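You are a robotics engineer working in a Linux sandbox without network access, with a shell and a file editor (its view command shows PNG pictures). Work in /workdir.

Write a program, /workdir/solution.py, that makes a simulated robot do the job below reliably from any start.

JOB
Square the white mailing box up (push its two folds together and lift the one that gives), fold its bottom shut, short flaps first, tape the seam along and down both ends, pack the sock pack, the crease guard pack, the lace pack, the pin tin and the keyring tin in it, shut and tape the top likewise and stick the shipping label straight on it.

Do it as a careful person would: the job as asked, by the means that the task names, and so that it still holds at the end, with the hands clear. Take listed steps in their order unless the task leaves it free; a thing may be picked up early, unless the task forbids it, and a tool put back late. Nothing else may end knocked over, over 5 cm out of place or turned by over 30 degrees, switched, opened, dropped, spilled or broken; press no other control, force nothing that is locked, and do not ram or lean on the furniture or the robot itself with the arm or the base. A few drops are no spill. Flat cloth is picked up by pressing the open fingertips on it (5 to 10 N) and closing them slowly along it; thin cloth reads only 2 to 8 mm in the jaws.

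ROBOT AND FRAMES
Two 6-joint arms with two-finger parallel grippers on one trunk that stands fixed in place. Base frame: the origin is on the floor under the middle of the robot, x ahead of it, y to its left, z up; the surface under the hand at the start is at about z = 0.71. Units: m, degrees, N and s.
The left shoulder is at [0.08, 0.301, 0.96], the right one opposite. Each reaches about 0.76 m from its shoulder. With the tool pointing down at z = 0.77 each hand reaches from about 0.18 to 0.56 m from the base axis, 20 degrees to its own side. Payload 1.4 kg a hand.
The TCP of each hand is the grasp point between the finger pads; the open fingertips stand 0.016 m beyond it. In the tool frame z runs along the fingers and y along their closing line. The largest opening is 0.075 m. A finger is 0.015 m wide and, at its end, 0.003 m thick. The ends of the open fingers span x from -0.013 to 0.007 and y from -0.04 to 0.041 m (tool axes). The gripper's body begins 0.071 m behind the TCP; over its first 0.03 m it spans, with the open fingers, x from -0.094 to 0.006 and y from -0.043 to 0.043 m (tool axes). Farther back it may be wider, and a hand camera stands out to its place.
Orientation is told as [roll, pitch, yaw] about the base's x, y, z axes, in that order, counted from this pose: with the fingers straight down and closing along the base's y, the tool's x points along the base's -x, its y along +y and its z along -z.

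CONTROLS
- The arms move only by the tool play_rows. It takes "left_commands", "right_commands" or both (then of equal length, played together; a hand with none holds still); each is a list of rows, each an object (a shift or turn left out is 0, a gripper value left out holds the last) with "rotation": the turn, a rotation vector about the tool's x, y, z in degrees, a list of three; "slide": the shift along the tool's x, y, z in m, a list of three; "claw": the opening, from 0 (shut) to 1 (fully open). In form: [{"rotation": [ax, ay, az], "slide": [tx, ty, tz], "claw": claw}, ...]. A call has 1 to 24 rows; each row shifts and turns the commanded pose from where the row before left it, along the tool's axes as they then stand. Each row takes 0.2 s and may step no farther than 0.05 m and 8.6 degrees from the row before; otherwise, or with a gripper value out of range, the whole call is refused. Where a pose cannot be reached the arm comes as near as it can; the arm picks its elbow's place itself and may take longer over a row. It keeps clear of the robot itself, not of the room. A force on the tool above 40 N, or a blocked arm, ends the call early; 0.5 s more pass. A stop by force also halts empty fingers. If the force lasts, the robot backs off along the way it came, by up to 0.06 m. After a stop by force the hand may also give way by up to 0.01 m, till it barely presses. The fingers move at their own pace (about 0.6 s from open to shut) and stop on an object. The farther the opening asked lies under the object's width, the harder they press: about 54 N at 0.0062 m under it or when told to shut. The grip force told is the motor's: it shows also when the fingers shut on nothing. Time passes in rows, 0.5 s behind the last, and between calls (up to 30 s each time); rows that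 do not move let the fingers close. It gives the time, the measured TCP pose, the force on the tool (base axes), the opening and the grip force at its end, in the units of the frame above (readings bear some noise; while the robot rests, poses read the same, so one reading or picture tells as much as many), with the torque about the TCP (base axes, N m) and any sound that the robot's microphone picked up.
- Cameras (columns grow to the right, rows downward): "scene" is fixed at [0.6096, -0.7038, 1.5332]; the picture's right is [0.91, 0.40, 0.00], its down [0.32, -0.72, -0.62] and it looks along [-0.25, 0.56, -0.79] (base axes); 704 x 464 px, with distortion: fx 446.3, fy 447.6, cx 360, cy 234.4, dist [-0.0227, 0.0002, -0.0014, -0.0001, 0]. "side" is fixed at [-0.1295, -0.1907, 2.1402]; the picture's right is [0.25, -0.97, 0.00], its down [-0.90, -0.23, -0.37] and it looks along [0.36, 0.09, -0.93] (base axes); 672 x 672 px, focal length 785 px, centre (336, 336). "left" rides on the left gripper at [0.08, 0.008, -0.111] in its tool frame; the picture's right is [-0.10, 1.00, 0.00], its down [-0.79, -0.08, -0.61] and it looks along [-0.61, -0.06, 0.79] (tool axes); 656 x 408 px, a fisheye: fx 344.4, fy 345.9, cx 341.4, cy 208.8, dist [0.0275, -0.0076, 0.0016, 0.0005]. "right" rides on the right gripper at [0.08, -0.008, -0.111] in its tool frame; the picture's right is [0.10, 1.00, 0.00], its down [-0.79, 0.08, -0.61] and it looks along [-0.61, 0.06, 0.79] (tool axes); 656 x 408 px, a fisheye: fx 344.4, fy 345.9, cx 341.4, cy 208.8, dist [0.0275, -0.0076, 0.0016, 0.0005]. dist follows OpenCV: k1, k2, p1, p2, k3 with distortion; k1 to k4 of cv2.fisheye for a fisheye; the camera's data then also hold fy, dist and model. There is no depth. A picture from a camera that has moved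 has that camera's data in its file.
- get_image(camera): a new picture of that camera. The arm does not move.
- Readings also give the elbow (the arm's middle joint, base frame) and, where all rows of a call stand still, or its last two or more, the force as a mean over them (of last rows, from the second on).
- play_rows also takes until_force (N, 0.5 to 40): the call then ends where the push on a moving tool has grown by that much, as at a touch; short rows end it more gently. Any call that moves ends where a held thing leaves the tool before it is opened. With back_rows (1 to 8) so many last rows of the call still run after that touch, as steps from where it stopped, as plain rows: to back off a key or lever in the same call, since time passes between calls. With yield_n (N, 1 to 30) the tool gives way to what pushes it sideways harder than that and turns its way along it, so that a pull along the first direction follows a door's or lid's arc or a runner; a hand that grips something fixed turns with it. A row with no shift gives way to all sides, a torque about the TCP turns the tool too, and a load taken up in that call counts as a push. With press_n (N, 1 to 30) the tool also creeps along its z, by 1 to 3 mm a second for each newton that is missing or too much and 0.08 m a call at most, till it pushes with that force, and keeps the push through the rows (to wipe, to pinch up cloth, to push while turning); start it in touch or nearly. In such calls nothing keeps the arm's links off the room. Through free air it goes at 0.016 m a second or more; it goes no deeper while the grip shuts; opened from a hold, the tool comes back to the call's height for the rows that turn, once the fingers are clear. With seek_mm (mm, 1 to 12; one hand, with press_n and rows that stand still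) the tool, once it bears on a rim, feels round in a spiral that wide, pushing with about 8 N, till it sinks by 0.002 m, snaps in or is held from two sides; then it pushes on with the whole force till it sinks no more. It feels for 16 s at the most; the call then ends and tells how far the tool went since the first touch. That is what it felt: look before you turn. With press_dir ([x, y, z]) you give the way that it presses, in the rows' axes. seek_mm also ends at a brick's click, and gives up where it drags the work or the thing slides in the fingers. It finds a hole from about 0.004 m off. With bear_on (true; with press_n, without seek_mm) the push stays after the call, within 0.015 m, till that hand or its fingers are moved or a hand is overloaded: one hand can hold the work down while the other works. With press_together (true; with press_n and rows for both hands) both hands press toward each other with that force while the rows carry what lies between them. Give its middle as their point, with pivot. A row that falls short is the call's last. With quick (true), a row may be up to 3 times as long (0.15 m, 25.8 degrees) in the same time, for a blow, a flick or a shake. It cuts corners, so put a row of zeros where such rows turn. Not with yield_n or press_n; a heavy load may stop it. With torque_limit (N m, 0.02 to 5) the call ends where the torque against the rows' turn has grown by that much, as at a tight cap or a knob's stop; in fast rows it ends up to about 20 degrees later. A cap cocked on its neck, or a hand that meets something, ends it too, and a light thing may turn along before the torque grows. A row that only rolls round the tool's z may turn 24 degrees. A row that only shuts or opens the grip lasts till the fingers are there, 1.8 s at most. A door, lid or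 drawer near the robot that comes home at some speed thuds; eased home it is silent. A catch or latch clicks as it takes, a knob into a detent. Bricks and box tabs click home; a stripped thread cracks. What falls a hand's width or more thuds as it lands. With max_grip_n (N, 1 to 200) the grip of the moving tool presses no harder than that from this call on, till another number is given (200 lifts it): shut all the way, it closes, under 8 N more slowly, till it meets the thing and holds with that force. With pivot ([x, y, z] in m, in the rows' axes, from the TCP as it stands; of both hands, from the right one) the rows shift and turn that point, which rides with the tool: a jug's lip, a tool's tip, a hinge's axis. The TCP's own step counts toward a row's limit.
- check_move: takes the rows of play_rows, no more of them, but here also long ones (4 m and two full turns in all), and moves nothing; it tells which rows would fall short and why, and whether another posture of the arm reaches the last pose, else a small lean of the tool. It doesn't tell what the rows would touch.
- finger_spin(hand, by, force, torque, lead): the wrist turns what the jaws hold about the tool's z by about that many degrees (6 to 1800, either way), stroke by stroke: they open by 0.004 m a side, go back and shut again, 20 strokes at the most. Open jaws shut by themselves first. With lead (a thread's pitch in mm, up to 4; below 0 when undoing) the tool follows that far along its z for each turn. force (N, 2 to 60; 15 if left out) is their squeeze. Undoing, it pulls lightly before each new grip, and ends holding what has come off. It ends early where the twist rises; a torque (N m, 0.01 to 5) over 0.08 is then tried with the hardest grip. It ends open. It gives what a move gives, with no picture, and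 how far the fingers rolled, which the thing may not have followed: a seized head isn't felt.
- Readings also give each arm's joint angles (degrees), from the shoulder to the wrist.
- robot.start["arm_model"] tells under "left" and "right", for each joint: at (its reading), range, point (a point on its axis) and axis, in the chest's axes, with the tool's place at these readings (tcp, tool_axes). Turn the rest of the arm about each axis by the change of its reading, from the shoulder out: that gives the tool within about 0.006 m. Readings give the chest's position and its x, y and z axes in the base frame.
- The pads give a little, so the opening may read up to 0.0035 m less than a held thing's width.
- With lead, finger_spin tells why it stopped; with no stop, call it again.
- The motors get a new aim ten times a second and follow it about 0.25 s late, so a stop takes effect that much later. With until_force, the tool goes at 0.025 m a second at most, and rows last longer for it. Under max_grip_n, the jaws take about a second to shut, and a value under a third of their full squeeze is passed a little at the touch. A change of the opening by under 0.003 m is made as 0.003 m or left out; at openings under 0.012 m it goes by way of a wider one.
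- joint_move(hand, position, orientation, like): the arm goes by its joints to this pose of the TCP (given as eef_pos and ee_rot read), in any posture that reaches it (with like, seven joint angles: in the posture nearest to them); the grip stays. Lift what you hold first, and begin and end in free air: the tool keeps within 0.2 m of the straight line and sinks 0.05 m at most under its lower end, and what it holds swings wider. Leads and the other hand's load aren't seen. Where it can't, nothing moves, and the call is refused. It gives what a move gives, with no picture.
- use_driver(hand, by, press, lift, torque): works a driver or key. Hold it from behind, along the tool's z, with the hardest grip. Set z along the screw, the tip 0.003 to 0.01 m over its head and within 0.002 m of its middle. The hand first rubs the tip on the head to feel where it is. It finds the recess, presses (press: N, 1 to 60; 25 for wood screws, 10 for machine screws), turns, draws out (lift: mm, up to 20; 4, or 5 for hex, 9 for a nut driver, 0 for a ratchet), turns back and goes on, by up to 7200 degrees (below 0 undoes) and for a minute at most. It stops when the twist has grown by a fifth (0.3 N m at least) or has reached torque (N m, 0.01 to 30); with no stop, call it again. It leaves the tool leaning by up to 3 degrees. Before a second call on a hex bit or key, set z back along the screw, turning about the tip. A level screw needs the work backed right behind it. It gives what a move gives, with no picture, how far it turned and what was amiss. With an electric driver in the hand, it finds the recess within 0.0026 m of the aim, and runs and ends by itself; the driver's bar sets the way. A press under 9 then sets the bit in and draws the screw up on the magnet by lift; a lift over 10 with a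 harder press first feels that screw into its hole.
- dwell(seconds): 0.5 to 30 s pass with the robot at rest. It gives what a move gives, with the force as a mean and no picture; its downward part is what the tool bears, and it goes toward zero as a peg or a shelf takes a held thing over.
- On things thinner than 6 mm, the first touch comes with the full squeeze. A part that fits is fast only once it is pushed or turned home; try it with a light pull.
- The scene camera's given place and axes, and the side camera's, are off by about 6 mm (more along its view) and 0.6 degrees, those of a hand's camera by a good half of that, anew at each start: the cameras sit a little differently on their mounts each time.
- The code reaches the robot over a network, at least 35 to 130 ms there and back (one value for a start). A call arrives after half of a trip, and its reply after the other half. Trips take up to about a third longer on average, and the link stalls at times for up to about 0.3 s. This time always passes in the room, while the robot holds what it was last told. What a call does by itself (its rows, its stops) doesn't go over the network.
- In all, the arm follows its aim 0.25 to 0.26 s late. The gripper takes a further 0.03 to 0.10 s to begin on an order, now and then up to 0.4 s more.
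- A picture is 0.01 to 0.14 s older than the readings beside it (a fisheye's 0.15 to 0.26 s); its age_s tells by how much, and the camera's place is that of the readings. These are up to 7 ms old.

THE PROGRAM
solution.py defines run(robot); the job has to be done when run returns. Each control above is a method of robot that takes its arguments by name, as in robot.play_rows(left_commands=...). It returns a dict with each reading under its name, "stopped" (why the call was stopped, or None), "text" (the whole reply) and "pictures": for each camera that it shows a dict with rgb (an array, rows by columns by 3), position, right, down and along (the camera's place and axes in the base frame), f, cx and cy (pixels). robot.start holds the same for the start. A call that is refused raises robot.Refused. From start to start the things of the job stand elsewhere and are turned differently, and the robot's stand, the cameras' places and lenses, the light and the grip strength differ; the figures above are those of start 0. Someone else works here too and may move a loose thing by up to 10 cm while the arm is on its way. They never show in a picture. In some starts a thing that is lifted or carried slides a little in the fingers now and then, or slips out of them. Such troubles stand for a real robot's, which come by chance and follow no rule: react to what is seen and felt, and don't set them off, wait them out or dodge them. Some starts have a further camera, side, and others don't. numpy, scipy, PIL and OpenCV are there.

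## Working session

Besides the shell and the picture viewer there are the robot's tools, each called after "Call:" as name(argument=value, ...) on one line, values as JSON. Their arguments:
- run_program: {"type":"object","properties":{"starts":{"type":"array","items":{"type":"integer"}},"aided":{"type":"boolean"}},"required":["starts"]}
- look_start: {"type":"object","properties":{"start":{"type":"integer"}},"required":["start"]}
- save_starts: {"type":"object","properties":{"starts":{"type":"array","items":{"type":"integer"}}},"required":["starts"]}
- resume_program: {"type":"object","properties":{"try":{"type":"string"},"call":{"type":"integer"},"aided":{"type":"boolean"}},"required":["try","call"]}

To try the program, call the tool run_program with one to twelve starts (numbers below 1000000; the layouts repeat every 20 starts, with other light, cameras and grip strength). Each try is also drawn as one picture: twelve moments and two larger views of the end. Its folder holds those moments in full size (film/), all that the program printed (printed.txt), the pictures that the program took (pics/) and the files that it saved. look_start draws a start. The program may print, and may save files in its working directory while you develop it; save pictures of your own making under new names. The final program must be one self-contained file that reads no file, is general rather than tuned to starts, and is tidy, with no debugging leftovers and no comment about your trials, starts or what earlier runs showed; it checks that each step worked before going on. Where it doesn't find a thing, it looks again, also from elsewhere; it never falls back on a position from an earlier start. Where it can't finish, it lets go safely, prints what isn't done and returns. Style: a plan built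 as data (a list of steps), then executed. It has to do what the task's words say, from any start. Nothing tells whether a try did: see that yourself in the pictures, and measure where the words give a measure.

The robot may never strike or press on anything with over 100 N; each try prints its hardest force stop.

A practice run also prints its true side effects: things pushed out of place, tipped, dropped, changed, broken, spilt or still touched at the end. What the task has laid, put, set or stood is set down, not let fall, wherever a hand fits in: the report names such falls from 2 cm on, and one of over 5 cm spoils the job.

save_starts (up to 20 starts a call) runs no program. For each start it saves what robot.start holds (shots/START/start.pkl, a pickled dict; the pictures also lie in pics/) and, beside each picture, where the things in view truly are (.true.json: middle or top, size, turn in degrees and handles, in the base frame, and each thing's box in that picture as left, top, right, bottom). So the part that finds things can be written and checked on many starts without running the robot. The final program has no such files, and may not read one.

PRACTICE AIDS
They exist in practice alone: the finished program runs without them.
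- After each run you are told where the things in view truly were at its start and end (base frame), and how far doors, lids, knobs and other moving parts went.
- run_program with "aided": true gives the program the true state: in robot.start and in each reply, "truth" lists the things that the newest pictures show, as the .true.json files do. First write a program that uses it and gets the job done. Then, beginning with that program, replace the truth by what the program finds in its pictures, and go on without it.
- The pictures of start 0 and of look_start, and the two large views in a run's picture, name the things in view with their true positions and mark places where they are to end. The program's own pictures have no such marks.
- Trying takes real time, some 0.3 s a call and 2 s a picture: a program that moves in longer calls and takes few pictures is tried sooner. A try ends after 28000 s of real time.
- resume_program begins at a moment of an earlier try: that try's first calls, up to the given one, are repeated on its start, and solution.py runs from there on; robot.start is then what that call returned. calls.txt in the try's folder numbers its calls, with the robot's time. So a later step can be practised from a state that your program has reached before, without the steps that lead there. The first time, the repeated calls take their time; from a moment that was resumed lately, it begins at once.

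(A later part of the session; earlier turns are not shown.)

```bash
cd /workdir && cat src/10_kinematics.py src/20_cameras.py
```

```text
from functools import partial
from typing import NamedTuple

import cv2
import numpy as np
import scipy.sparse as sparse
from scipy.optimize import least_squares
from scipy.sparse.csgraph import connected_components
from scipy.spatial.transform import Rotation

cv2.setNumThreads(1)

# ---------------------------------------------------------------- geometry (m, degrees)

TABLE = 0.71
X, Y, Z = np.eye(3)
HANDS = ('left', 'right')
SIDE = {'left': 1.0, 'right': -1.0}
OTHER = {'left': 'right', 'right': 'left'}


class Failed(Exception):
    """A step did not reach its aim."""


def vec(*values):
    return np.array(values, float)


def unit(v):
    return v / np.linalg.norm(v, axis=-1, keepdims=True)


def sin(angle):
    return np.sin(np.radians(angle))


def cos(angle):
    return np.cos(np.radians(angle))


def angle_of(x, y):
    return np.degrees(np.arctan2(y, x))


def heading(v):
    return angle_of(v[..., 0], v[..., 1])


def wrap(angle, period=360.0):
    return (angle + period / 2) % period - period / 2


def triple(*parts):
    """Vectors from their components, any of which may be an array."""
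    return np.stack(np.broadcast_arrays(*parts), axis=-1).astype(float)


def times(amount, direction):
    return np.asarray(amount, float)[..., None] * direction


def dot(a, b):
    return np.sum(a * b, axis=-1)


def cross(a, b):
    return a[..., [1, 2, 0]] * b[..., [2, 0, 1]] - a[..., [2, 0, 1]] * b[..., [1, 2, 0]]


def rotated(R, v):
    return (R @ np.asarray(v, float)[..., None])[..., 0]


def about_axis(k, angle):
    i, j = (k + 1) % 3, (k + 2) % 3
    R = np.zeros(np.shape(angle) + (3, 3))
    R[..., k, k] = 1
    R[..., i, i] = R[..., j, j] = cos(angle)
    R[..., j, i] = sin(angle)
    R[..., i, j] = -R[..., j, i]
    return R


rx, ry, rz = (partial(about_axis, k) for k in range(3))


def turn(rotation_vector):
    return Rotation.from_rotvec(rotation_vector, degrees=True).as_matrix()


def turn_vector(R):
    return Rotation.from_matrix(R).as_rotvec(degrees=True)


class Pose:
    """A place p and axes R, or arrays of them; `a @ b` chains poses and `a(points)` carries points."""

    def __init__(self, p=(0, 0, 0), R=np.eye(3)):
        self.p, self.R = np.array(p, float), R

    def __matmul__(self, other):
        return Pose(self(other.p), self.R @ other.R)

    def __call__(self, points):
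        return rotated(self.R, points) + self.p

    def __getitem__(self, index):
        shape = np.broadcast_shapes(self.p.shape[:-1], self.R.shape[:-2])
        return Pose(np.broadcast_to(self.p, shape + (3,))[index], np.broadcast_to(self.R, shape + (3, 3))[index])

    def axis(self, k):
        return self.R[..., k]

    def inverse(self):
        back = np.swapaxes(self.R, -1, -2)
        return Pose(-rotated(back, self.p), back)

    def shifted(self, by):
        return Pose(self.p + by, self.R)

    def turned(self, R, about):
        return Pose(about + rotated(R, self.p - about), R @ self.R)

    def toward(self, other, share):
        return Pose(self.p + share * (other.p - self.p), self.R @ turn(share * turn_vector(self.R.T @ other.R)))

    def gap(self, other):
        angle = np.degrees(np.arccos(np.clip((np.sum(self.R * other.R) - 1) / 2, -1, 1)))
        return np.linalg.norm(self.p - other.p), angle


def joined(*poses):
    """Arrays of poses, one after the other along their last axis."""
    parts = [pose[:] for pose in poses]
    return Pose(np.concatenate([part.p for part in parts], axis=-2), np.concatenate([part.R for part in parts], axis=-3))


def tool_axes(roll=0.0, pitch=0.0, yaw=0.0):
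    return rz(yaw) @ ry(pitch) @ rx(roll) @ np.diag([-1.0, 1.0, -1.0])


def axes_from(z, x):
    """Axes with the given z, and with x on the side of the given x."""
    z = unit(np.asarray(z, float))
    y = unit(cross(z, np.asarray(x, float)))
    return triple(cross(y, z), y, z)


# ---------------------------------------------------------------- the arms

JOINT_LOW = vec(-148, -88, 16, -87, 3, -117)
JOINT_HIGH = vec(173, 118, 174, 87, 177, 117)
JOINT_PACE = vec(5, 4, 4, 7, 7, 7)
JOINT_LAG = vec(0, 0, 0, 1.2, 1.2, 1.2)
STIFFNESS = np.radians(vec(80, 80, 80, 10, 10, 10))
DEAD_BAND = vec(0.25, 0.95, 0.85, 0.7, 0.8, 0.55)
FLEX = vec(0.03, 0.05, 0.03, 0.47, 0.7, 0.5)
BACKLASH = vec(0.16, 0.05, 0.02, 0.02, 0.08, 0.05)
TIP = vec(-0.003, 0, 0.016)
FLANGE_TO_TCP = vec(0.1663, 0, -0.044)
FLANGE_TO_TOOL = np.array([[0, 0, 1.0], [0, 1, 0], [-1, 0, 0]])


def shoulder(hand):
    return vec(0.06, 0.3 * SIDE[hand], 0.96)


def chain(hand, q):
    """The tool's pose, and a point on each joint's axis and that axis."""
    s = SIDE[hand]
    q = np.moveaxis(q, -1, 0)
    base = rz(-s * q[0])
    upper = base @ ry(q[1])
    fore = base @ ry(q[1] + q[2] - 90)
    wrist = base @ ry(q[1] + q[2] + q[3] - 90)
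    neck = wrist @ rz(s * (q[4] - 90))
    flange = neck @ rx(-s * q[5])
    links = shoulder(hand), 0.02 * base[..., 0], 0.264 * upper[..., 2], fore @ vec(0.245, 0, 0.06), 0.074 * wrist[..., 0], 0 * Z
    points = np.cumsum(np.swapaxes(triple(*links), -1, -2), axis=-2)
    axes = triple(-s * Z, base[..., 1], base[..., 1], base[..., 1], s * wrist[..., 2], -s * neck[..., 0])
    return Pose(points[..., 5, :] + flange @ FLANGE_TO_TCP, flange @ FLANGE_TO_TOOL), points, np.swapaxes(axes, -1, -2)


def forward(hand, q):
    return chain(hand, q)[0]


def inverse(hand, pose):
    """Joint angles for a tool pose; out of reach they lie beyond the joints' limits."""
    s = SIDE[hand]
    flange = pose.R @ FLANGE_TO_TOOL.T
    centre = pose.p - flange @ FLANGE_TO_TCP - shoulder(hand)
    yaw = heading(centre)
    M = rz(-yaw) @ flange
    swing = np.degrees(np.arcsin(np.clip(M[..., 1, 0], -1, 1)))
    pitch = wrap(angle_of(M[..., 0, 0], -M[..., 2, 0]) - 60) + 60
    out = np.hypot(centre[..., 0], centre[..., 1]) - 0.02 - 0.074 * cos(pitch)
    up = centre[..., 2] + 0.074 * sin(pitch)
    upper, fore = 0.264, np.hypot(0.245, 0.06)
    c = (out ** 2 + up ** 2 - upper ** 2 - fore ** 2) / (2 * upper * fore)
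    bend = np.degrees(np.arccos(np.clip(c, -1, 1)) - np.arccosh(np.maximum(c, 1)))
    lean = angle_of(up, out) - angle_of(upper + fore * cos(bend), fore * sin(bend))
    elbow = bend + angle_of(0.245, 0.06)
    return triple(-s * yaw, lean, elbow, pitch - lean - elbow + 90, 90 + s * swing, -s * angle_of(M[..., 1, 1], -M[..., 1, 2]))


def joint_margin(q):
    return np.minimum(q - JOINT_LOW, JOINT_HIGH - q).min(axis=-1)


def joint_torques(hand, q, forces):
    """Torques of forces (base axes) at points (tool axes) about the six joints."""
    tool, points, axes = chain(hand, q)
    return sum((np.sum(cross(tool(at) - points, force) * axes, axis=1) for at, force in forces), np.zeros(6))


def own_weight_torques(hand, q):
    tool, points, axes = chain(hand, q)
    centres = np.vstack([(points[1:4] + points[2:5]) / 2, points[4] + 0.04 * tool.R[:, 2], tool((-0.029, 0, -0.09))])
    weights = np.triu(np.ones((6, 6)))[:, 1:] * vec(11.8, 9.8, 3.9, 3.4, 5.9)
    levers = weights @ centres - weights.sum(axis=1)[:, None] * points
    return np.sum(cross(levers, -Z) * axes, axis=1)


class Arm:
    """What is known of one arm: its calibration, its readings, its last command and its load.

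    A state of the arm is six joint angles and the force with which its point of contact pushes."""

    def __init__(self, hand, reply):
        self.hand = hand
        self.offsets = np.zeros(6)
        self.base = Pose()
        self.mount = None
        self.carried = []
        self.contact, self.push = TIP, np.zeros(3)
        self.trim = np.zeros(6)
        self.slide = np.zeros(6)
        self.read(reply)
        self.aim = self.reading
        self.goal = self.q

    def read(self, reply):
        self.reading = Pose(reply[self.hand + '_eef_pos'], tool_axes(*reply[self.hand + '_ee_rot']))
        self.q = np.delete(np.array(reply[self.hand + '_joint angles'], float), 2)
        self.width = reply[self.hand + '_width']
        self.force = np.array(reply[self.hand + '_ft_force'])
        self.torque = np.array(reply[self.hand + '_ft_torque'])

    @property
    def state(self):
        return np.r_[self.goal, self.push]

    def load(self, q, push):
        """Joint torques from what the hand carries and from the force with which it pushes."""
        return joint_torques(self.hand, q, self.carried + [(self.contact, -push)])

    def sag(self, q, push):
        return FLEX * (own_weight_torques(self.hand, q) + self.load(q, push))

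    def link_angles(self):
        return self.q + self.sag(self.q, self.push) - BACKLASH * self.slide

    @property
    def pose(self):
        return self.base @ forward(self.hand, self.link_angles() + self.offsets)

    @property
    def target(self):
        return self.base @ forward(self.hand, self.goal + self.offsets + self.sag(self.goal, self.push))

    @property
    def miss(self):
        """How far the point of contact is from where it was sent."""
        return self.pose(self.contact) - self.target(self.contact)

    def roughly(self, poses):
        return inverse(self.hand, self.base.inverse() @ poses) - self.offsets

    def solve(self, pose, push=np.zeros(3)):
        """The state that puts the tool at a pose while it pushes with this force."""
        q = self.roughly(pose)
        return np.r_[q - self.sag(q, push), push]


# ---------------------------------------------------------------- cameras

GRIPPER_OUTLINE = {
    'left': [(238, 160), (256, 170), (260, 330), (415, 315), (410, 160), (426, 145), (500, 215), (575, 305),
             (540, 408), (140, 408), (108, 315), (170, 240)],
    'right': [(255, 145), (272, 160), (268, 305), (410, 322), (408, 170), (424, 165), (490, 230), (552, 315),
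              (530, 408), (150, 408), (112, 305), (180, 225)]}


class View:
    """A picture with its camera's lens and pose."""

    def __init__(self, name, data):
        self.name = name
        self.rgb = np.ascontiguousarray(data['rgb'])
        u, _, vt = np.linalg.svd(np.column_stack([data['right'], data['down'], data['along']]))
        self.pose = Pose(data['position'], u @ vt)
        self.focal = vec(data['f'], data.get('fy', data['f']))
        self.centre = vec(data['cx'], data['cy'])
        self.dist = np.array(data.get('dist', np.zeros(5)), float)
        self.fisheye = data.get('model') == 'fisheye'
        self.size = vec(*self.rgb.shape[1::-1])

    def pixels(self, local):
        x, y, z = local[..., 0], local[..., 1], local[..., 2]
        k = self.dist
        if self.fisheye:
            r = np.hypot(x, y) + 1e-9
            t = np.arctan2(r, z)
            t2 = np.minimum(t * t, 2.5)
            gain = t * (1 + t2 * (k[0] + t2 * (k[1] + t2 * (k[2] + t2 * k[3])))) / r
            u, v = x * gain, y * gain
        else:
            z = np.maximum(z, 1e-3)
            x, y = x / z, y / z
            r2 = np.minimum(x * x + y * y, 2.5)
            gain = 1 + r2 * (k[0] + r2 * (k[1] + r2 * k[4]))
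            u = x * gain + 2 * k[2] * x * y + k[3] * (r2 + 2 * x * x)
            v = y * gain + k[2] * (r2 + 2 * y * y) + 2 * k[3] * x * y
        return np.stack([u, v], axis=-1) * self.focal + self.centre

    def project(self, points):
        return self.pixels((np.asarray(points) - self.pose.p) @ self.pose.R)

    def bearings(self, pixels):
        """Unit rays through pixels, in the camera's axes."""
        want = (np.asarray(pixels, float) - self.centre) / self.focal
        guess = want.copy()
        for _ in range(8):
            r = np.linalg.norm(guess, axis=-1, keepdims=True) + 1e-9
            rays = np.concatenate([guess * np.sin(r) / r, np.cos(r)] if self.fisheye else [guess, np.ones_like(r)], axis=-1)
            guess = guess + want - (self.pixels(rays) - self.centre) / self.focal
        return unit(rays)

    def on_level(self, pixels, height):
        rays = self.bearings(pixels) @ self.pose.R.T
        return self.pose.p + rays * ((height - self.pose.p[2]) / rays[..., 2:])

    def open_mask(self):
        """255 where the camera's own gripper does not cover the picture."""
        mask = np.full(self.rgb.shape[:2], 255, np.uint8)
        if self.name in GRIPPER_OUTLINE:
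            cv2.fillPoly(mask, [np.array(GRIPPER_OUTLINE[self.name], np.int32)], 0)
        return mask


def sample(image, pixels):
    """Bilinear values of an image at an array of pixels; zero outside it."""
    flat = np.asarray(pixels, np.float32).reshape(-1, 2)
    padded = np.concatenate([flat, np.zeros((-len(flat) % 256 or 256, 2), np.float32)]).reshape(-1, 256, 2)
    values = cv2.remap(image, np.clip(padded, -9, 9999), None, cv2.INTER_LINEAR)
    return values.reshape((-1,) + image.shape[2:])[:len(flat)].reshape(np.shape(pixels)[:-1] + image.shape[2:])


# ---------------------------------------------------------------- self-calibration from pictures of the room

# Per arm: joint offsets, camera shift and turn on its mount, base shift and tilt.
ARM_SPREAD = vec(0.7, 0.4, 0.5, 2, 2, 2, 0.004, 0.004, 0.004, 0.25, 0.25, 0.25, 0.01, 0.003, 0.003, 0.15, 0.3)
ARM_TYPICAL = vec(0, 0.3, 0.2, *np.zeros(13), -0.85)


def features(view):
    grey = cv2.cvtColor(view.rgb, cv2.COLOR_RGB2GRAY)
    grey = (255 * (grey / 255.0) ** 0.7).astype(np.uint8)
    points, marks = cv2.SIFT_create(1000, contrastThreshold=0.02).detectAndCompute(grey, view.open_mask())
    if len(points) < 2:
        return np.zeros((0, 3)), np.zeros((0, 128), np.float32)
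    return view.bearings(np.array([p.pt for p in points]) - 0.25), np.sqrt(marks / marks.sum(axis=1, keepdims=True))


def match(a, b, pose_a, pose_b):
    """Indices of features of two pictures that show the same points."""
    nothing = np.zeros(0, int), np.zeros(0, int)
    if min(len(a[0]), len(b[0])) < 12:
        return nothing
    alike = a[1] @ b[1].T
    i, j = np.arange(len(alike)), alike.argmax(axis=1)
    best, mutual = alike[i, j], alike.argmax(axis=0)[j] == i
    alike[i, j] = 0
    normals = unit(cross(pose_b.p - pose_a.p, a[0] @ pose_a.R.T) + 1e-9)
    keep = mutual & (1 - best < 0.64 * (1 - alike.max(axis=1)))
    keep &= np.abs(np.sum(normals * (b[0][j] @ pose_b.R.T), axis=1)) < 0.2
    i, j = i[keep], j[keep]
    if len(i) < 12:
        return nothing
    _, good = cv2.findEssentialMat(a[0][i, :2] / a[0][i, 2:], b[0][j, :2] / b[0][j, 2:], np.eye(3), cv2.RANSAC, 0.99, 0.004, 200)
    if good is None or good.sum() < 10:
        return nothing
    return i[good.ravel() > 0], j[good.ravel() > 0]


def link_features(views):
    """For each sighting of a point seen three times or more: its picture, its point and its bearing."""
    found = [features(view) for view in views]
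    first = np.cumsum([0] + [len(f[0]) for f in found])
    pairs = [np.array(match(found[a], found[b], views[a].pose, views[b].pose)) + [[first[a]], [first[b]]]
             for a in range(len(views)) for b in range(a)]
    i, j = np.hstack(pairs)
    point = connected_components(sparse.coo_matrix((np.ones(len(i)), (i, j)), shape=(first[-1],) * 2), directed=False)[1]
    picture = np.repeat(np.arange(len(views)), np.diff(first))
    keep = np.bincount(point)[point] >= 3
    return picture[keep], np.unique(point[keep], return_inverse=True)[1], np.vstack([f[0] for f in found])[keep]


def skew(v):
    return np.swapaxes(cross(v[:, None, :], np.eye(3)[None]), 1, 2)


def totals(index, values):
    out = np.zeros((index.max() + 1,) + values.shape[1:])
    np.add.at(out, index, values)
    return out


def bundle_adjust(model, count, picture, point, bearing):
    """Fit `count` parameters to the sightings. model(x) gives camera places, axes and further residuals."""
    x = np.zeros(count)
    places, axes, _ = model(x)
    rays = np.einsum('nij,nj->ni', axes[picture], bearing)
    across = np.eye(3) - rays[:, :, None] * rays[:, None, :]
    world = np.linalg.solve(totals(point, across + 1e-5 * np.eye(3)), totals(
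        point, np.einsum('nij,nj->ni', across, places[picture]) + 1e-5 * (places[picture] + rays))[..., None])[..., 0]
    rows = np.broadcast_to(picture[:, None, None] * 6 + np.arange(6)[:, None], (len(point), 6, 3)).ravel()
    columns = np.broadcast_to(point[:, None, None] * 3 + np.arange(3), (len(point), 6, 3)).ravel()
    shape = (6 * len(places), 3 * len(world))
    for step in range(20):
        places, axes, extra = model(x)
        if step % 5 == 0:
            nudged = [model(x + 1e-3 * e) for e in np.eye(count)]
            slope = np.column_stack([np.hstack([p - places, np.radians(turn_vector(R @ axes.transpose(0, 2, 1)))]).ravel()
                                     for p, R, _ in nudged]) / 1e-3
            extra_slope = np.column_stack([e - extra for _, _, e in nudged]) / 1e-3
        offset = world[point] - places[picture]
        distance = np.linalg.norm(offset, axis=1)
        toward = offset / distance[:, None]
        rays = np.einsum('nij,nj->ni', axes[picture], bearing)
        miss = (toward - rays) * 345
        size = np.linalg.norm(miss, axis=1)
        scale = max(1.0, 30 * 0.7 ** step)
        root = (0.5 / np.hypot(scale, size))[:, None, None]
        by_point = root * (np.eye(3) - toward[:, :, None] * toward[:, None, :]) * (345 / distance)[:, None, None]
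        by_camera = np.concatenate([-by_point, root * skew(rays) * 345], axis=2).transpose(0, 2, 1)
        miss = root * miss[..., None]
        normal = totals(point, by_point @ by_point)
        normal += np.eye(3) * (1 + np.trace(normal, axis1=1, axis2=2) * (1e-3 if step < 8 else 1e-5))[:, None, None]
        freedom = np.linalg.inv(normal)
        pull = totals(point, by_point @ miss)
        coupling = by_camera @ by_point
        W = sparse.csr_matrix((coupling.ravel(), (rows, columns)), shape)
        reduced = sparse.csr_matrix(((coupling @ freedom[point]).ravel(), (rows, columns)), shape)
        own, drive = np.zeros((len(places), 6, 6)), np.zeros((len(places), 6, 1))
        np.add.at(own, picture, by_camera @ by_camera.transpose(0, 2, 1))
        np.add.at(drive, picture, by_camera @ miss)
        S = (sparse.block_diag(list(own)) - reduced @ W.T).toarray()
        change = -np.linalg.solve(slope.T @ S @ slope + extra_slope.T @ extra_slope,
                                  slope.T @ (drive.ravel() - reduced @ pull.ravel()) + extra_slope.T @ extra)
        world -= (freedom @ (pull + (W.T @ (slope @ change)).reshape(-1, 3, 1)))[..., 0]
        x += change
    return x, size < 2, world


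def calibrate(arms, shots):
    """Fit both arms' offsets, bases and camera mounts to `shots`: (view, link angles, pose read) each."""
    views = [view for view, _, _ in shots]
    told = {}
    for hand in HANDS:
        mounts = [reading.inverse() @ view.pose for view, _, reading in shots if view.name == hand]
        told[hand] = Pose(np.mean([m.p for m in mounts], axis=0), Rotation.from_matrix([m.R for m in mounts]).mean().as_matrix())

    def unpack(x):
        parts = {}
        for hand, v in zip(HANDS, x.reshape(2, -1) * ARM_SPREAD + ARM_TYPICAL):
            base = Pose().turned(turn((*v[15:], 0)), shoulder(hand)).shifted(v[12:15])
            parts[hand] = v[:6], base, Pose(told[hand].p + v[6:9], turn(v[9:12]) @ told[hand].R)
        return parts

    def model(x):
        parts = unpack(x)
        tools = [parts[view.name][1] @ forward(view.name, q + parts[view.name][0]) for view, q, _ in shots]
        cameras = [tool @ parts[view.name][2] for tool, view in zip(tools, views)]
        astray = [(tool.p - reading.p) / 0.01 for tool, (_, _, reading) in zip(tools, shots)]
        return np.array([c.p for c in cameras]), np.array([c.R for c in cameras]), np.concatenate([x, *astray])

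    picture, point, bearing = link_features(views)
    if len(picture) < 300:
        raise Failed('the hand cameras show too little to calibrate the arms')
    x, fits, _ = bundle_adjust(model, 2 * len(ARM_SPREAD), picture, point, bearing)
    for hand, (offsets, base, mount) in unpack(x).items():
        arms[hand].offsets, arms[hand].base, arms[hand].mount = offsets, base, mount
    for view, place, axes in zip(views, *model(x)[:2]):
        view.pose = Pose(place, axes)
    return fits
```

```bash
cd /workdir && cat src/30_body.py src/40_room.py
```

```text
# ---------------------------------------------------------------- moving and looking

def straight(start, end, step=0.03, swing=6.0):
    """Poses along a straight line, without the first."""
    distance, angle = start.gap(end)
    count = max(1, int(np.ceil(max(distance / step, angle / swing))))
    return [start.toward(end, i / count) for i in range(1, count + 1)]


def stretched(path, count):
    """A path of joint angles spread over `count` rows, without its first point."""
    path = np.array(path)
    at = np.linspace(0, len(path) - 1, count + 1)[1:]
    return np.column_stack([np.interp(at, np.arange(len(path)), column) for column in path.T])


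class Body:
    """Both arms and all cameras. Poses given to it are true poses; it allows for friction and load."""

    def __init__(self, robot):
        self.robot = robot
        self.arms = {hand: Arm(hand, robot.start) for hand in HANDS}
        self.fixed = {name: View(name, data).pose for name, data in robot.start['pictures'].items() if name not in HANDS}
        self.interrupted = None

    def call(self, control, **arguments):
        reply = getattr(self.robot, control)(**arguments)
        for arm in self.arms.values():
            arm.read(reply)
        return reply

    def pose(self, hand):
        return self.arms[hand].pose

    def goal(self, hand):
        return self.arms[hand].target

    def commands(self, hand, states):
        """Motor poses that bring the arm through states, a row each. The slow wrist joints are led."""
        arm, out = self.arms[hand], []
        pace = np.gradient(np.vstack([arm.goal, states[:, :6]]), axis=0)[1:]
        pace[-1] = 0
        for q, push, lead in zip(states[:, :6], states[:, 6:], np.clip(pace * JOINT_LAG, -4, 4)):
            arm.slide = np.clip(arm.slide + (q - arm.goal) / 0.3, -1, 1)
            arm.goal, arm.push = q, push
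            motors = q + lead + DEAD_BAND * arm.slide - arm.load(q, push) / STIFFNESS + arm.trim
            out.append(forward(hand, np.clip(motors, JOINT_LOW, JOINT_HIGH)))
        return out

    def play(self, goals, claw=None, rest=0, **options):
        """Run states, a row each, on one or both arms. False if the robot cut the move short."""
        count = max(len(path) for path in goals.values())
        goals = {hand: stretched([self.arms[hand].state, *path], count) for hand, path in goals.items()}
        parts = np.array_split(np.arange(count), int(np.ceil((count + rest) / 22)))
        for part in parts:
            rows = self.rows({hand: path[part] for hand, path in goals.items()})
            for hand in rows:
                rows[hand] += [{} for _ in range(rest if part is parts[-1] else 0)]
                if claw is not None:
                    rows[hand][0]['claw'] = float(np.clip((claw[hand] if isinstance(claw, dict) else claw) / 0.075, 0, 1))
            if not self.send(rows, **options):
                return False
        return True

    def rows(self, goals):
        aims = {hand: [self.arms[hand].aim] + self.commands(hand, path) for hand, path in goals.items()}
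        rows = {hand: [] for hand in goals}
        for steps in zip(*(zip(a, a[1:]) for a in aims.values())):
            gaps = [start.gap(end) for start, end in steps]
            parts = max(1, *(int(np.ceil(max(distance / 0.048, angle / 8.4))) for distance, angle in gaps))
            for hand, (start, end) in zip(aims, steps):
                between = [start.toward(end, k / parts) for k in range(parts)] + [end]
                for before, after in zip(between, between[1:]):
                    change = before.inverse() @ after
                    rows[hand].append({'slide': change.p.tolist(), 'rotation': turn_vector(change.R).tolist()})
                self.arms[hand].aim = end
        return rows

    def send(self, rows, **options):
        for first in range(0, max(map(len, rows.values())), 24):
            reply = self.call('play_rows', **{h + '_commands': r[first:first + 24] for h, r in rows.items()}, **options)
            short = [f'{key}: {value}' for key, value in reply.items() if 'out of reach' in key or 'short' in key]
            if reply['stopped'] or short:
                self.interrupted = reply['stopped'] or short[0]
                for hand in rows:
                    self.take_up(hand)
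                return False
        return True

    def must(self, finished):
        if not finished:
            raise Failed(f'a move was cut short ({self.interrupted})')

    def take_up(self, hand):
        """Make the robot's commanded pose known again after it changed it by itself."""
        arm = self.arms[hand]
        reply = self.call('dwell', seconds=0.5)
        arm.aim, arm.goal, arm.push, arm.trim, arm.slide = arm.reading, arm.q, np.zeros(3), np.zeros(6), np.zeros(6)
        try:
            self.call('joint_move', hand=hand, position=list(reply[hand + '_eef_pos']),
                      orientation=list(reply[hand + '_ee_rot']), like=list(reply[hand + '_joint angles']))
        except self.robot.Refused:
            pass

    def states(self, hand, poses, push=(0, 0, 0)):
        """The arm's states for poses and for one force, or a force for each pose."""
        poses = list(poses)
        states = np.array([self.arms[hand].solve(*pair) for pair in zip(poses, np.broadcast_to(push, (len(poses), 3)))])
        if joint_margin(states[:, :6]).min() < -1.5:
            raise Failed(f'the {hand} hand cannot reach where it has to go')
        return states

    def follow(self, paths, push={}, **options):
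        """Run tool poses, a row each."""
        return self.play({hand: self.states(hand, poses, push.get(hand, 0 * Z)) for hand, poses in paths.items()}, **options)

    def move(self, targets, push={}, step=0.03, swing=6.0, **options):
        """Straight lines to the targets, on which the pushes change evenly to the given ones."""
        paths = {hand: straight(self.goal(hand), pose, step, swing) for hand, pose in targets.items()}
        ramps = {hand: stretched([self.arms[hand].push, push.get(hand, 0 * Z)], len(path)) for hand, path in paths.items()}
        return self.follow(paths, ramps, **options)

    def swing(self, targets, **options):
        """To the targets with every joint turning evenly."""
        paths = {}
        for hand, pose in targets.items():
            start, end = self.arms[hand].state, self.states(hand, [pose])[0]
            paths[hand] = stretched([start, end], max(1, int(np.ceil(np.max(np.abs(end - start)[:6] / JOINT_PACE)))))
        return self.play(paths, **options)

    def stay(self, hands, **options):
        return self.play({hand: [self.arms[hand].state] for hand in hands}, **options)

    def settle(self, hands, within=0.0015, tries=4):
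        """Correct the commands until the joints stand at their goals. True if they do."""
        self.stay(hands, rest=1)
        for _ in range(tries):
            off = []
            for hand in hands:
                arm = self.arms[hand]
                distance, angle = forward(hand, arm.goal).gap(arm.reading)
                if distance > within or angle > 400 * within:
                    miss = np.clip(arm.goal - arm.q, -6, 6)
                    fix = np.abs(miss) > 0.15
                    arm.trim = arm.trim + 0.85 * miss * fix
                    arm.slide = np.where(fix, np.sign(miss), arm.slide)
                    off.append(hand)
            if not off:
                return True
            self.stay(off, rest=2)
        return False

    def grip(self, hands, width, force=200):
        self.stay(hands, claw=width, rest=4, max_grip_n=force)

    def look(self, name):
        view = View(name, self.robot.get_image(camera=name)['pictures'][name])
        if name in self.fixed:
            view.pose = self.fixed[name]
        elif self.arms[name].mount is not None:
            view.pose = self.pose(name) @ self.arms[name].mount
        return view


def placed(hand, x, y, z, roll=0.0, pitch=0.0, yaw=0.0):
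    """A pose given for the left hand, mirrored for the right one."""
    s = SIDE[hand]
    return Pose((x, s * y, z), tool_axes(s * roll, pitch, s * yaw))


OUTER_VIEWS = [(0.30, 0.42, 0.98, 0, 0, 0), (0.38, 0.44, 0.91, 0, 10, -55), (0.30, 0.32, 0.92, -40, -15, -30),
               (0.39, 0.36, 0.90, 10, 8, 25), (0.33, 0.36, 1.08, 0, -45, -25)]
INNER_VIEWS = [(0.30, 0.10, 0.98, 0, 0, 0), (0.33, 0.05, 0.91, -5, 0, -85), (0.33, 0.24, 0.98, 35, -25, 10),
               (0.35, 0.10, 0.90, 5, 0, 35), (0.30, 0.12, 0.95, -35, -10, 10)]
REST = (0.27, 0.45, 0.99, 0, -5, -15)


def survey(body):
    """Photograph the table from many postures and calibrate the arms by it. Gives the pictures."""
    shots = []
    body.swing({hand: placed(hand, *REST) for hand in HANDS}, claw=0.075)
    for inner in HANDS:
        for near, far in zip(INNER_VIEWS, OUTER_VIEWS):
            body.swing({inner: placed(inner, *near), OTHER[inner]: placed(OTHER[inner], *far)}, rest=5)
            for hand, arm in body.arms.items():
                shots.append((body.look(hand), arm.link_angles(), arm.reading))
        body.swing({hand: placed(hand, *REST) for hand in HANDS})
    calibrate(body.arms, shots)
    return [view for view, _, _ in shots]


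# ---------------------------------------------------------------- shapes of the box, the arms and the room

CARD = 0.0035
LENGTH, WIDTH, HEIGHT, FLAP = 0.24, 0.17, 0.101, 0.0865
LEFT, RIGHT, NEAR, FAR = (1, 0), (-1, 0), (0, 1), (0, -1)
SHORT_SIDES, LONG_SIDES = (LEFT, RIGHT), (NEAR, FAR)
DECK = (HEIGHT + CARD) / 2


class Block:
    def __init__(self, pose, size):
        self.pose, self.half = pose, np.array(size, float) / 2

    def moved(self, pose):
        return Block(pose @ self.pose, 2 * self.half)

    def points(self, spacing=0.03):
        counts = 2 + (2 * self.half / spacing).astype(int)
        return self.pose(triple(*np.meshgrid(*map(np.linspace, -self.half, self.half, counts))).reshape(-1, 3))


def block_between(low, high):
    return Block(Pose((np.array(low) + high) / 2), np.array(high) - low)


def distances(blocks, points):
    """Signed distance of each point from the nearest block."""
    nearest = np.ones(points.shape[:-1])
    for block in blocks:
        beyond = np.abs((points - block.pose.p) @ block.pose.R) - block.half
        x, y, z = np.moveaxis(beyond, -1, 0)
        outside = np.sqrt(np.maximum(x, 0) ** 2 + np.maximum(y, 0) ** 2 + np.maximum(z, 0) ** 2)
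        nearest = np.minimum(nearest, outside + np.minimum(np.maximum(np.maximum(x, y), z), 0))
    return nearest


class Box:
    """The mailing box. Its pose lies in its middle, with x along the length and z through the open ends.

    A side is (±1, 0) for a short wall and (0, ±1) for a long one; an end is -1 or 1, along z.
    `corner` is the angle between the walls, and a flap's angle is 0 when it is straight and 90 when it is shut."""

    def __init__(self, pose, corner=90.0):
        self.pose, self.corner = pose, corner
        self.flaps = {(side, end): 0.0 for side in SHORT_SIDES + LONG_SIDES for end in (-1, 1)}

    def at(self, pose):
        other = Box(pose, self.corner)
        other.flaps = dict(self.flaps)
        return other

    def folded(self, sides, angle, end=1):
        other = self.at(self.pose)
        other.flaps.update({(side, end): angle for side in sides})
        return other

    def upright(self):
        """The same box, told with its z up and its x to the left."""
        x, z = np.sign(self.pose.R[1, 0]), np.sign(self.pose.R[2, 2])
        other = Box(self.pose @ Pose(R=np.diag([x, x * z, z])), 90 + z * (self.corner - 90))
        other.flaps = {(side, end): self.flaps[(x * side[0], x * z * side[1]), z * end] for side, end in self.flaps}
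        return other

    def wall(self, side):
        """The middle of a wall's inner face, with x along the wall and y outward; its length and its height."""
        across = vec(cos(self.corner), sin(self.corner), 0)
        along = across * side[0] if side[0] else -X * side[1]
        centre = side[0] * LENGTH / 2 * X + side[1] * WIDTH / 2 * across
        frame = Pose(centre, np.column_stack([-along, cross(Z, -along), Z]))
        return self.pose @ frame, WIDTH if side[0] else LENGTH, HEIGHT - 2 * CARD * abs(side[0])

    def flap(self, side, end, angle=None):
        """The middle of a flap's crease, with x along the crease, y outward and z toward the flap's edge."""
        frame, _, height = self.wall(side)
        angle = self.flaps[side, end] if angle is None else angle
        return frame @ Pose((0, CARD / 2, end * height / 2), ry(90 - 90 * end) @ rx(angle))

    def blocks(self):
        out = []
        for side in SHORT_SIDES + LONG_SIDES:
            frame, length, height = self.wall(side)
            out.append(Block(frame @ Pose(CARD / 2 * Y), (length, CARD, height)))
            out += [Block(self.flap(side, end) @ Pose(FLAP / 2 * Z), (length, CARD, FLAP)) for end in (-1, 1)]
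        return out

    def points(self):
        return np.vstack([block.points() for block in self.blocks()])


ROBOT_BLOCKS = [block_between((-0.2, -0.38, 0.76), (0.165, 0.38, 0.87)), block_between((-0.2, -0.08, 0.7), (0.08, 0.08, 1.7))]
# Balls that fill the hand, as x, y, z in the tool's axes and a radius; a finger's y counts from its pad.
FINGER_BALLS = np.array([(-0.009, 0.001, 0.012, 0.004), (0.003, 0.001, 0.012, 0.004), (-0.014, 0.005, -0.006, 0.006),
                         (0.002, 0.005, -0.006, 0.006), (-0.027, 0.01, -0.03, 0.01), (-0.002, 0.01, -0.03, 0.01),
                         (-0.073, 0.017, -0.06, 0.014), (-0.04, 0.017, -0.06, 0.014), (-0.006, 0.017, -0.06, 0.014)])
HAND_BALLS = np.array([(x, y, -0.085, 0.016) for x in (-0.08, -0.044, -0.008) for y in (-0.03, 0.03)]
                      + [(-0.044, 0, z, 0.033) for z in (-0.11, -0.14, -0.175)] + [(0.025, 0, -0.11, 0.012), (0.08, 0, -0.111, 0.023)])
TIP_BALLS = 8


class Balls:
    """Balls that fill a thing: their centres, for one or many of its poses, and their radii."""

    def __init__(self, centres, radii):
        self.centres, self.radii = centres, radii

    def without_tips(self):
        return Balls(self.centres[..., TIP_BALLS:, :], self.radii[TIP_BALLS:])

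    def seen_from(self, pose):
        back = pose.inverse()
        return Balls(self.centres @ np.swapaxes(back.R, -1, -2) + back.p[..., None, :], self.radii)

    def clear_of(self, blocks):
        return np.min(distances(blocks, self.centres) - self.radii, axis=-1)

    def apart_from(self, other):
        a, b = self.centres, other.centres
        squares = dot(a, a)[..., None] + dot(b, b)[..., None, :] - 2 * a @ np.swapaxes(b, -1, -2)
        return np.min(np.sqrt(np.maximum(squares, 0)) - self.radii[:, None] - other.radii, axis=(-1, -2))


def arm_balls(arm, q, width, held=None):
    """An arm from the fingertips to the elbow, with the balls of a held thing (tool axes and radius)."""
    tool, points, axes = chain(arm.hand, q + arm.offsets)
    fingers = np.repeat(FINGER_BALLS + (0, width / 2, 0, 0), 2, axis=0)
    fingers[::2, 1] *= -1
    hand = np.vstack([fingers, HAND_BALLS] + ([] if held is None else [held]))
    elbow, wrist, neck = (points[..., k:k + 1, :] for k in (2, 3, 4))
    centres = np.concatenate([hand[:, :3] @ np.swapaxes(tool.R, -1, -2) + tool.p[..., None, :],
                              neck + 0.066 * SIDE[arm.hand] * axes[..., 4:5, :], (neck + wrist) / 2,
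                              wrist + np.linspace(0, 1, 6)[:, None] * (elbow - wrist)], axis=-2)
    return Balls(centres @ arm.base.R.T + arm.base.p, np.concatenate([hand[:, 3], [0.04, 0.04], np.full(6, 0.046)]))


def touching(point, inward, R, width=0.0):
    """The tool pose whose fingertips, centred on a point of a surface, just touch that surface."""
    reach = 0.01 * np.abs(dot(R[..., 0], inward)) + (width / 2 + 0.003) * np.abs(dot(R[..., 1], inward))
    return Pose(point - rotated(R, TIP) - times(reach, inward), R)


def search(score, low, high, count=500, rounds=7):
    """The parameters between low and high with the best score, and that score. score takes rows of parameters."""
    random = np.random.default_rng(0)
    low, high = np.array(low, float), np.array(high, float)
    tried = random.uniform(low, high, (3 * count, len(low)))
    scores = score(tried)
    for k in range(rounds):
        best = np.argsort(-scores)[:max(3, 24 >> k)]
        fresh = tried[random.choice(best, count)] + random.normal(size=(count, len(low))) * (high - low) * 0.12 * 0.68 ** k
        fresh = np.clip(fresh, low, high)
        tried, scores = np.vstack([tried[best], fresh]), np.concatenate([scores[best], score(fresh)])
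    return tried[np.argmax(scores)], scores.max()
```

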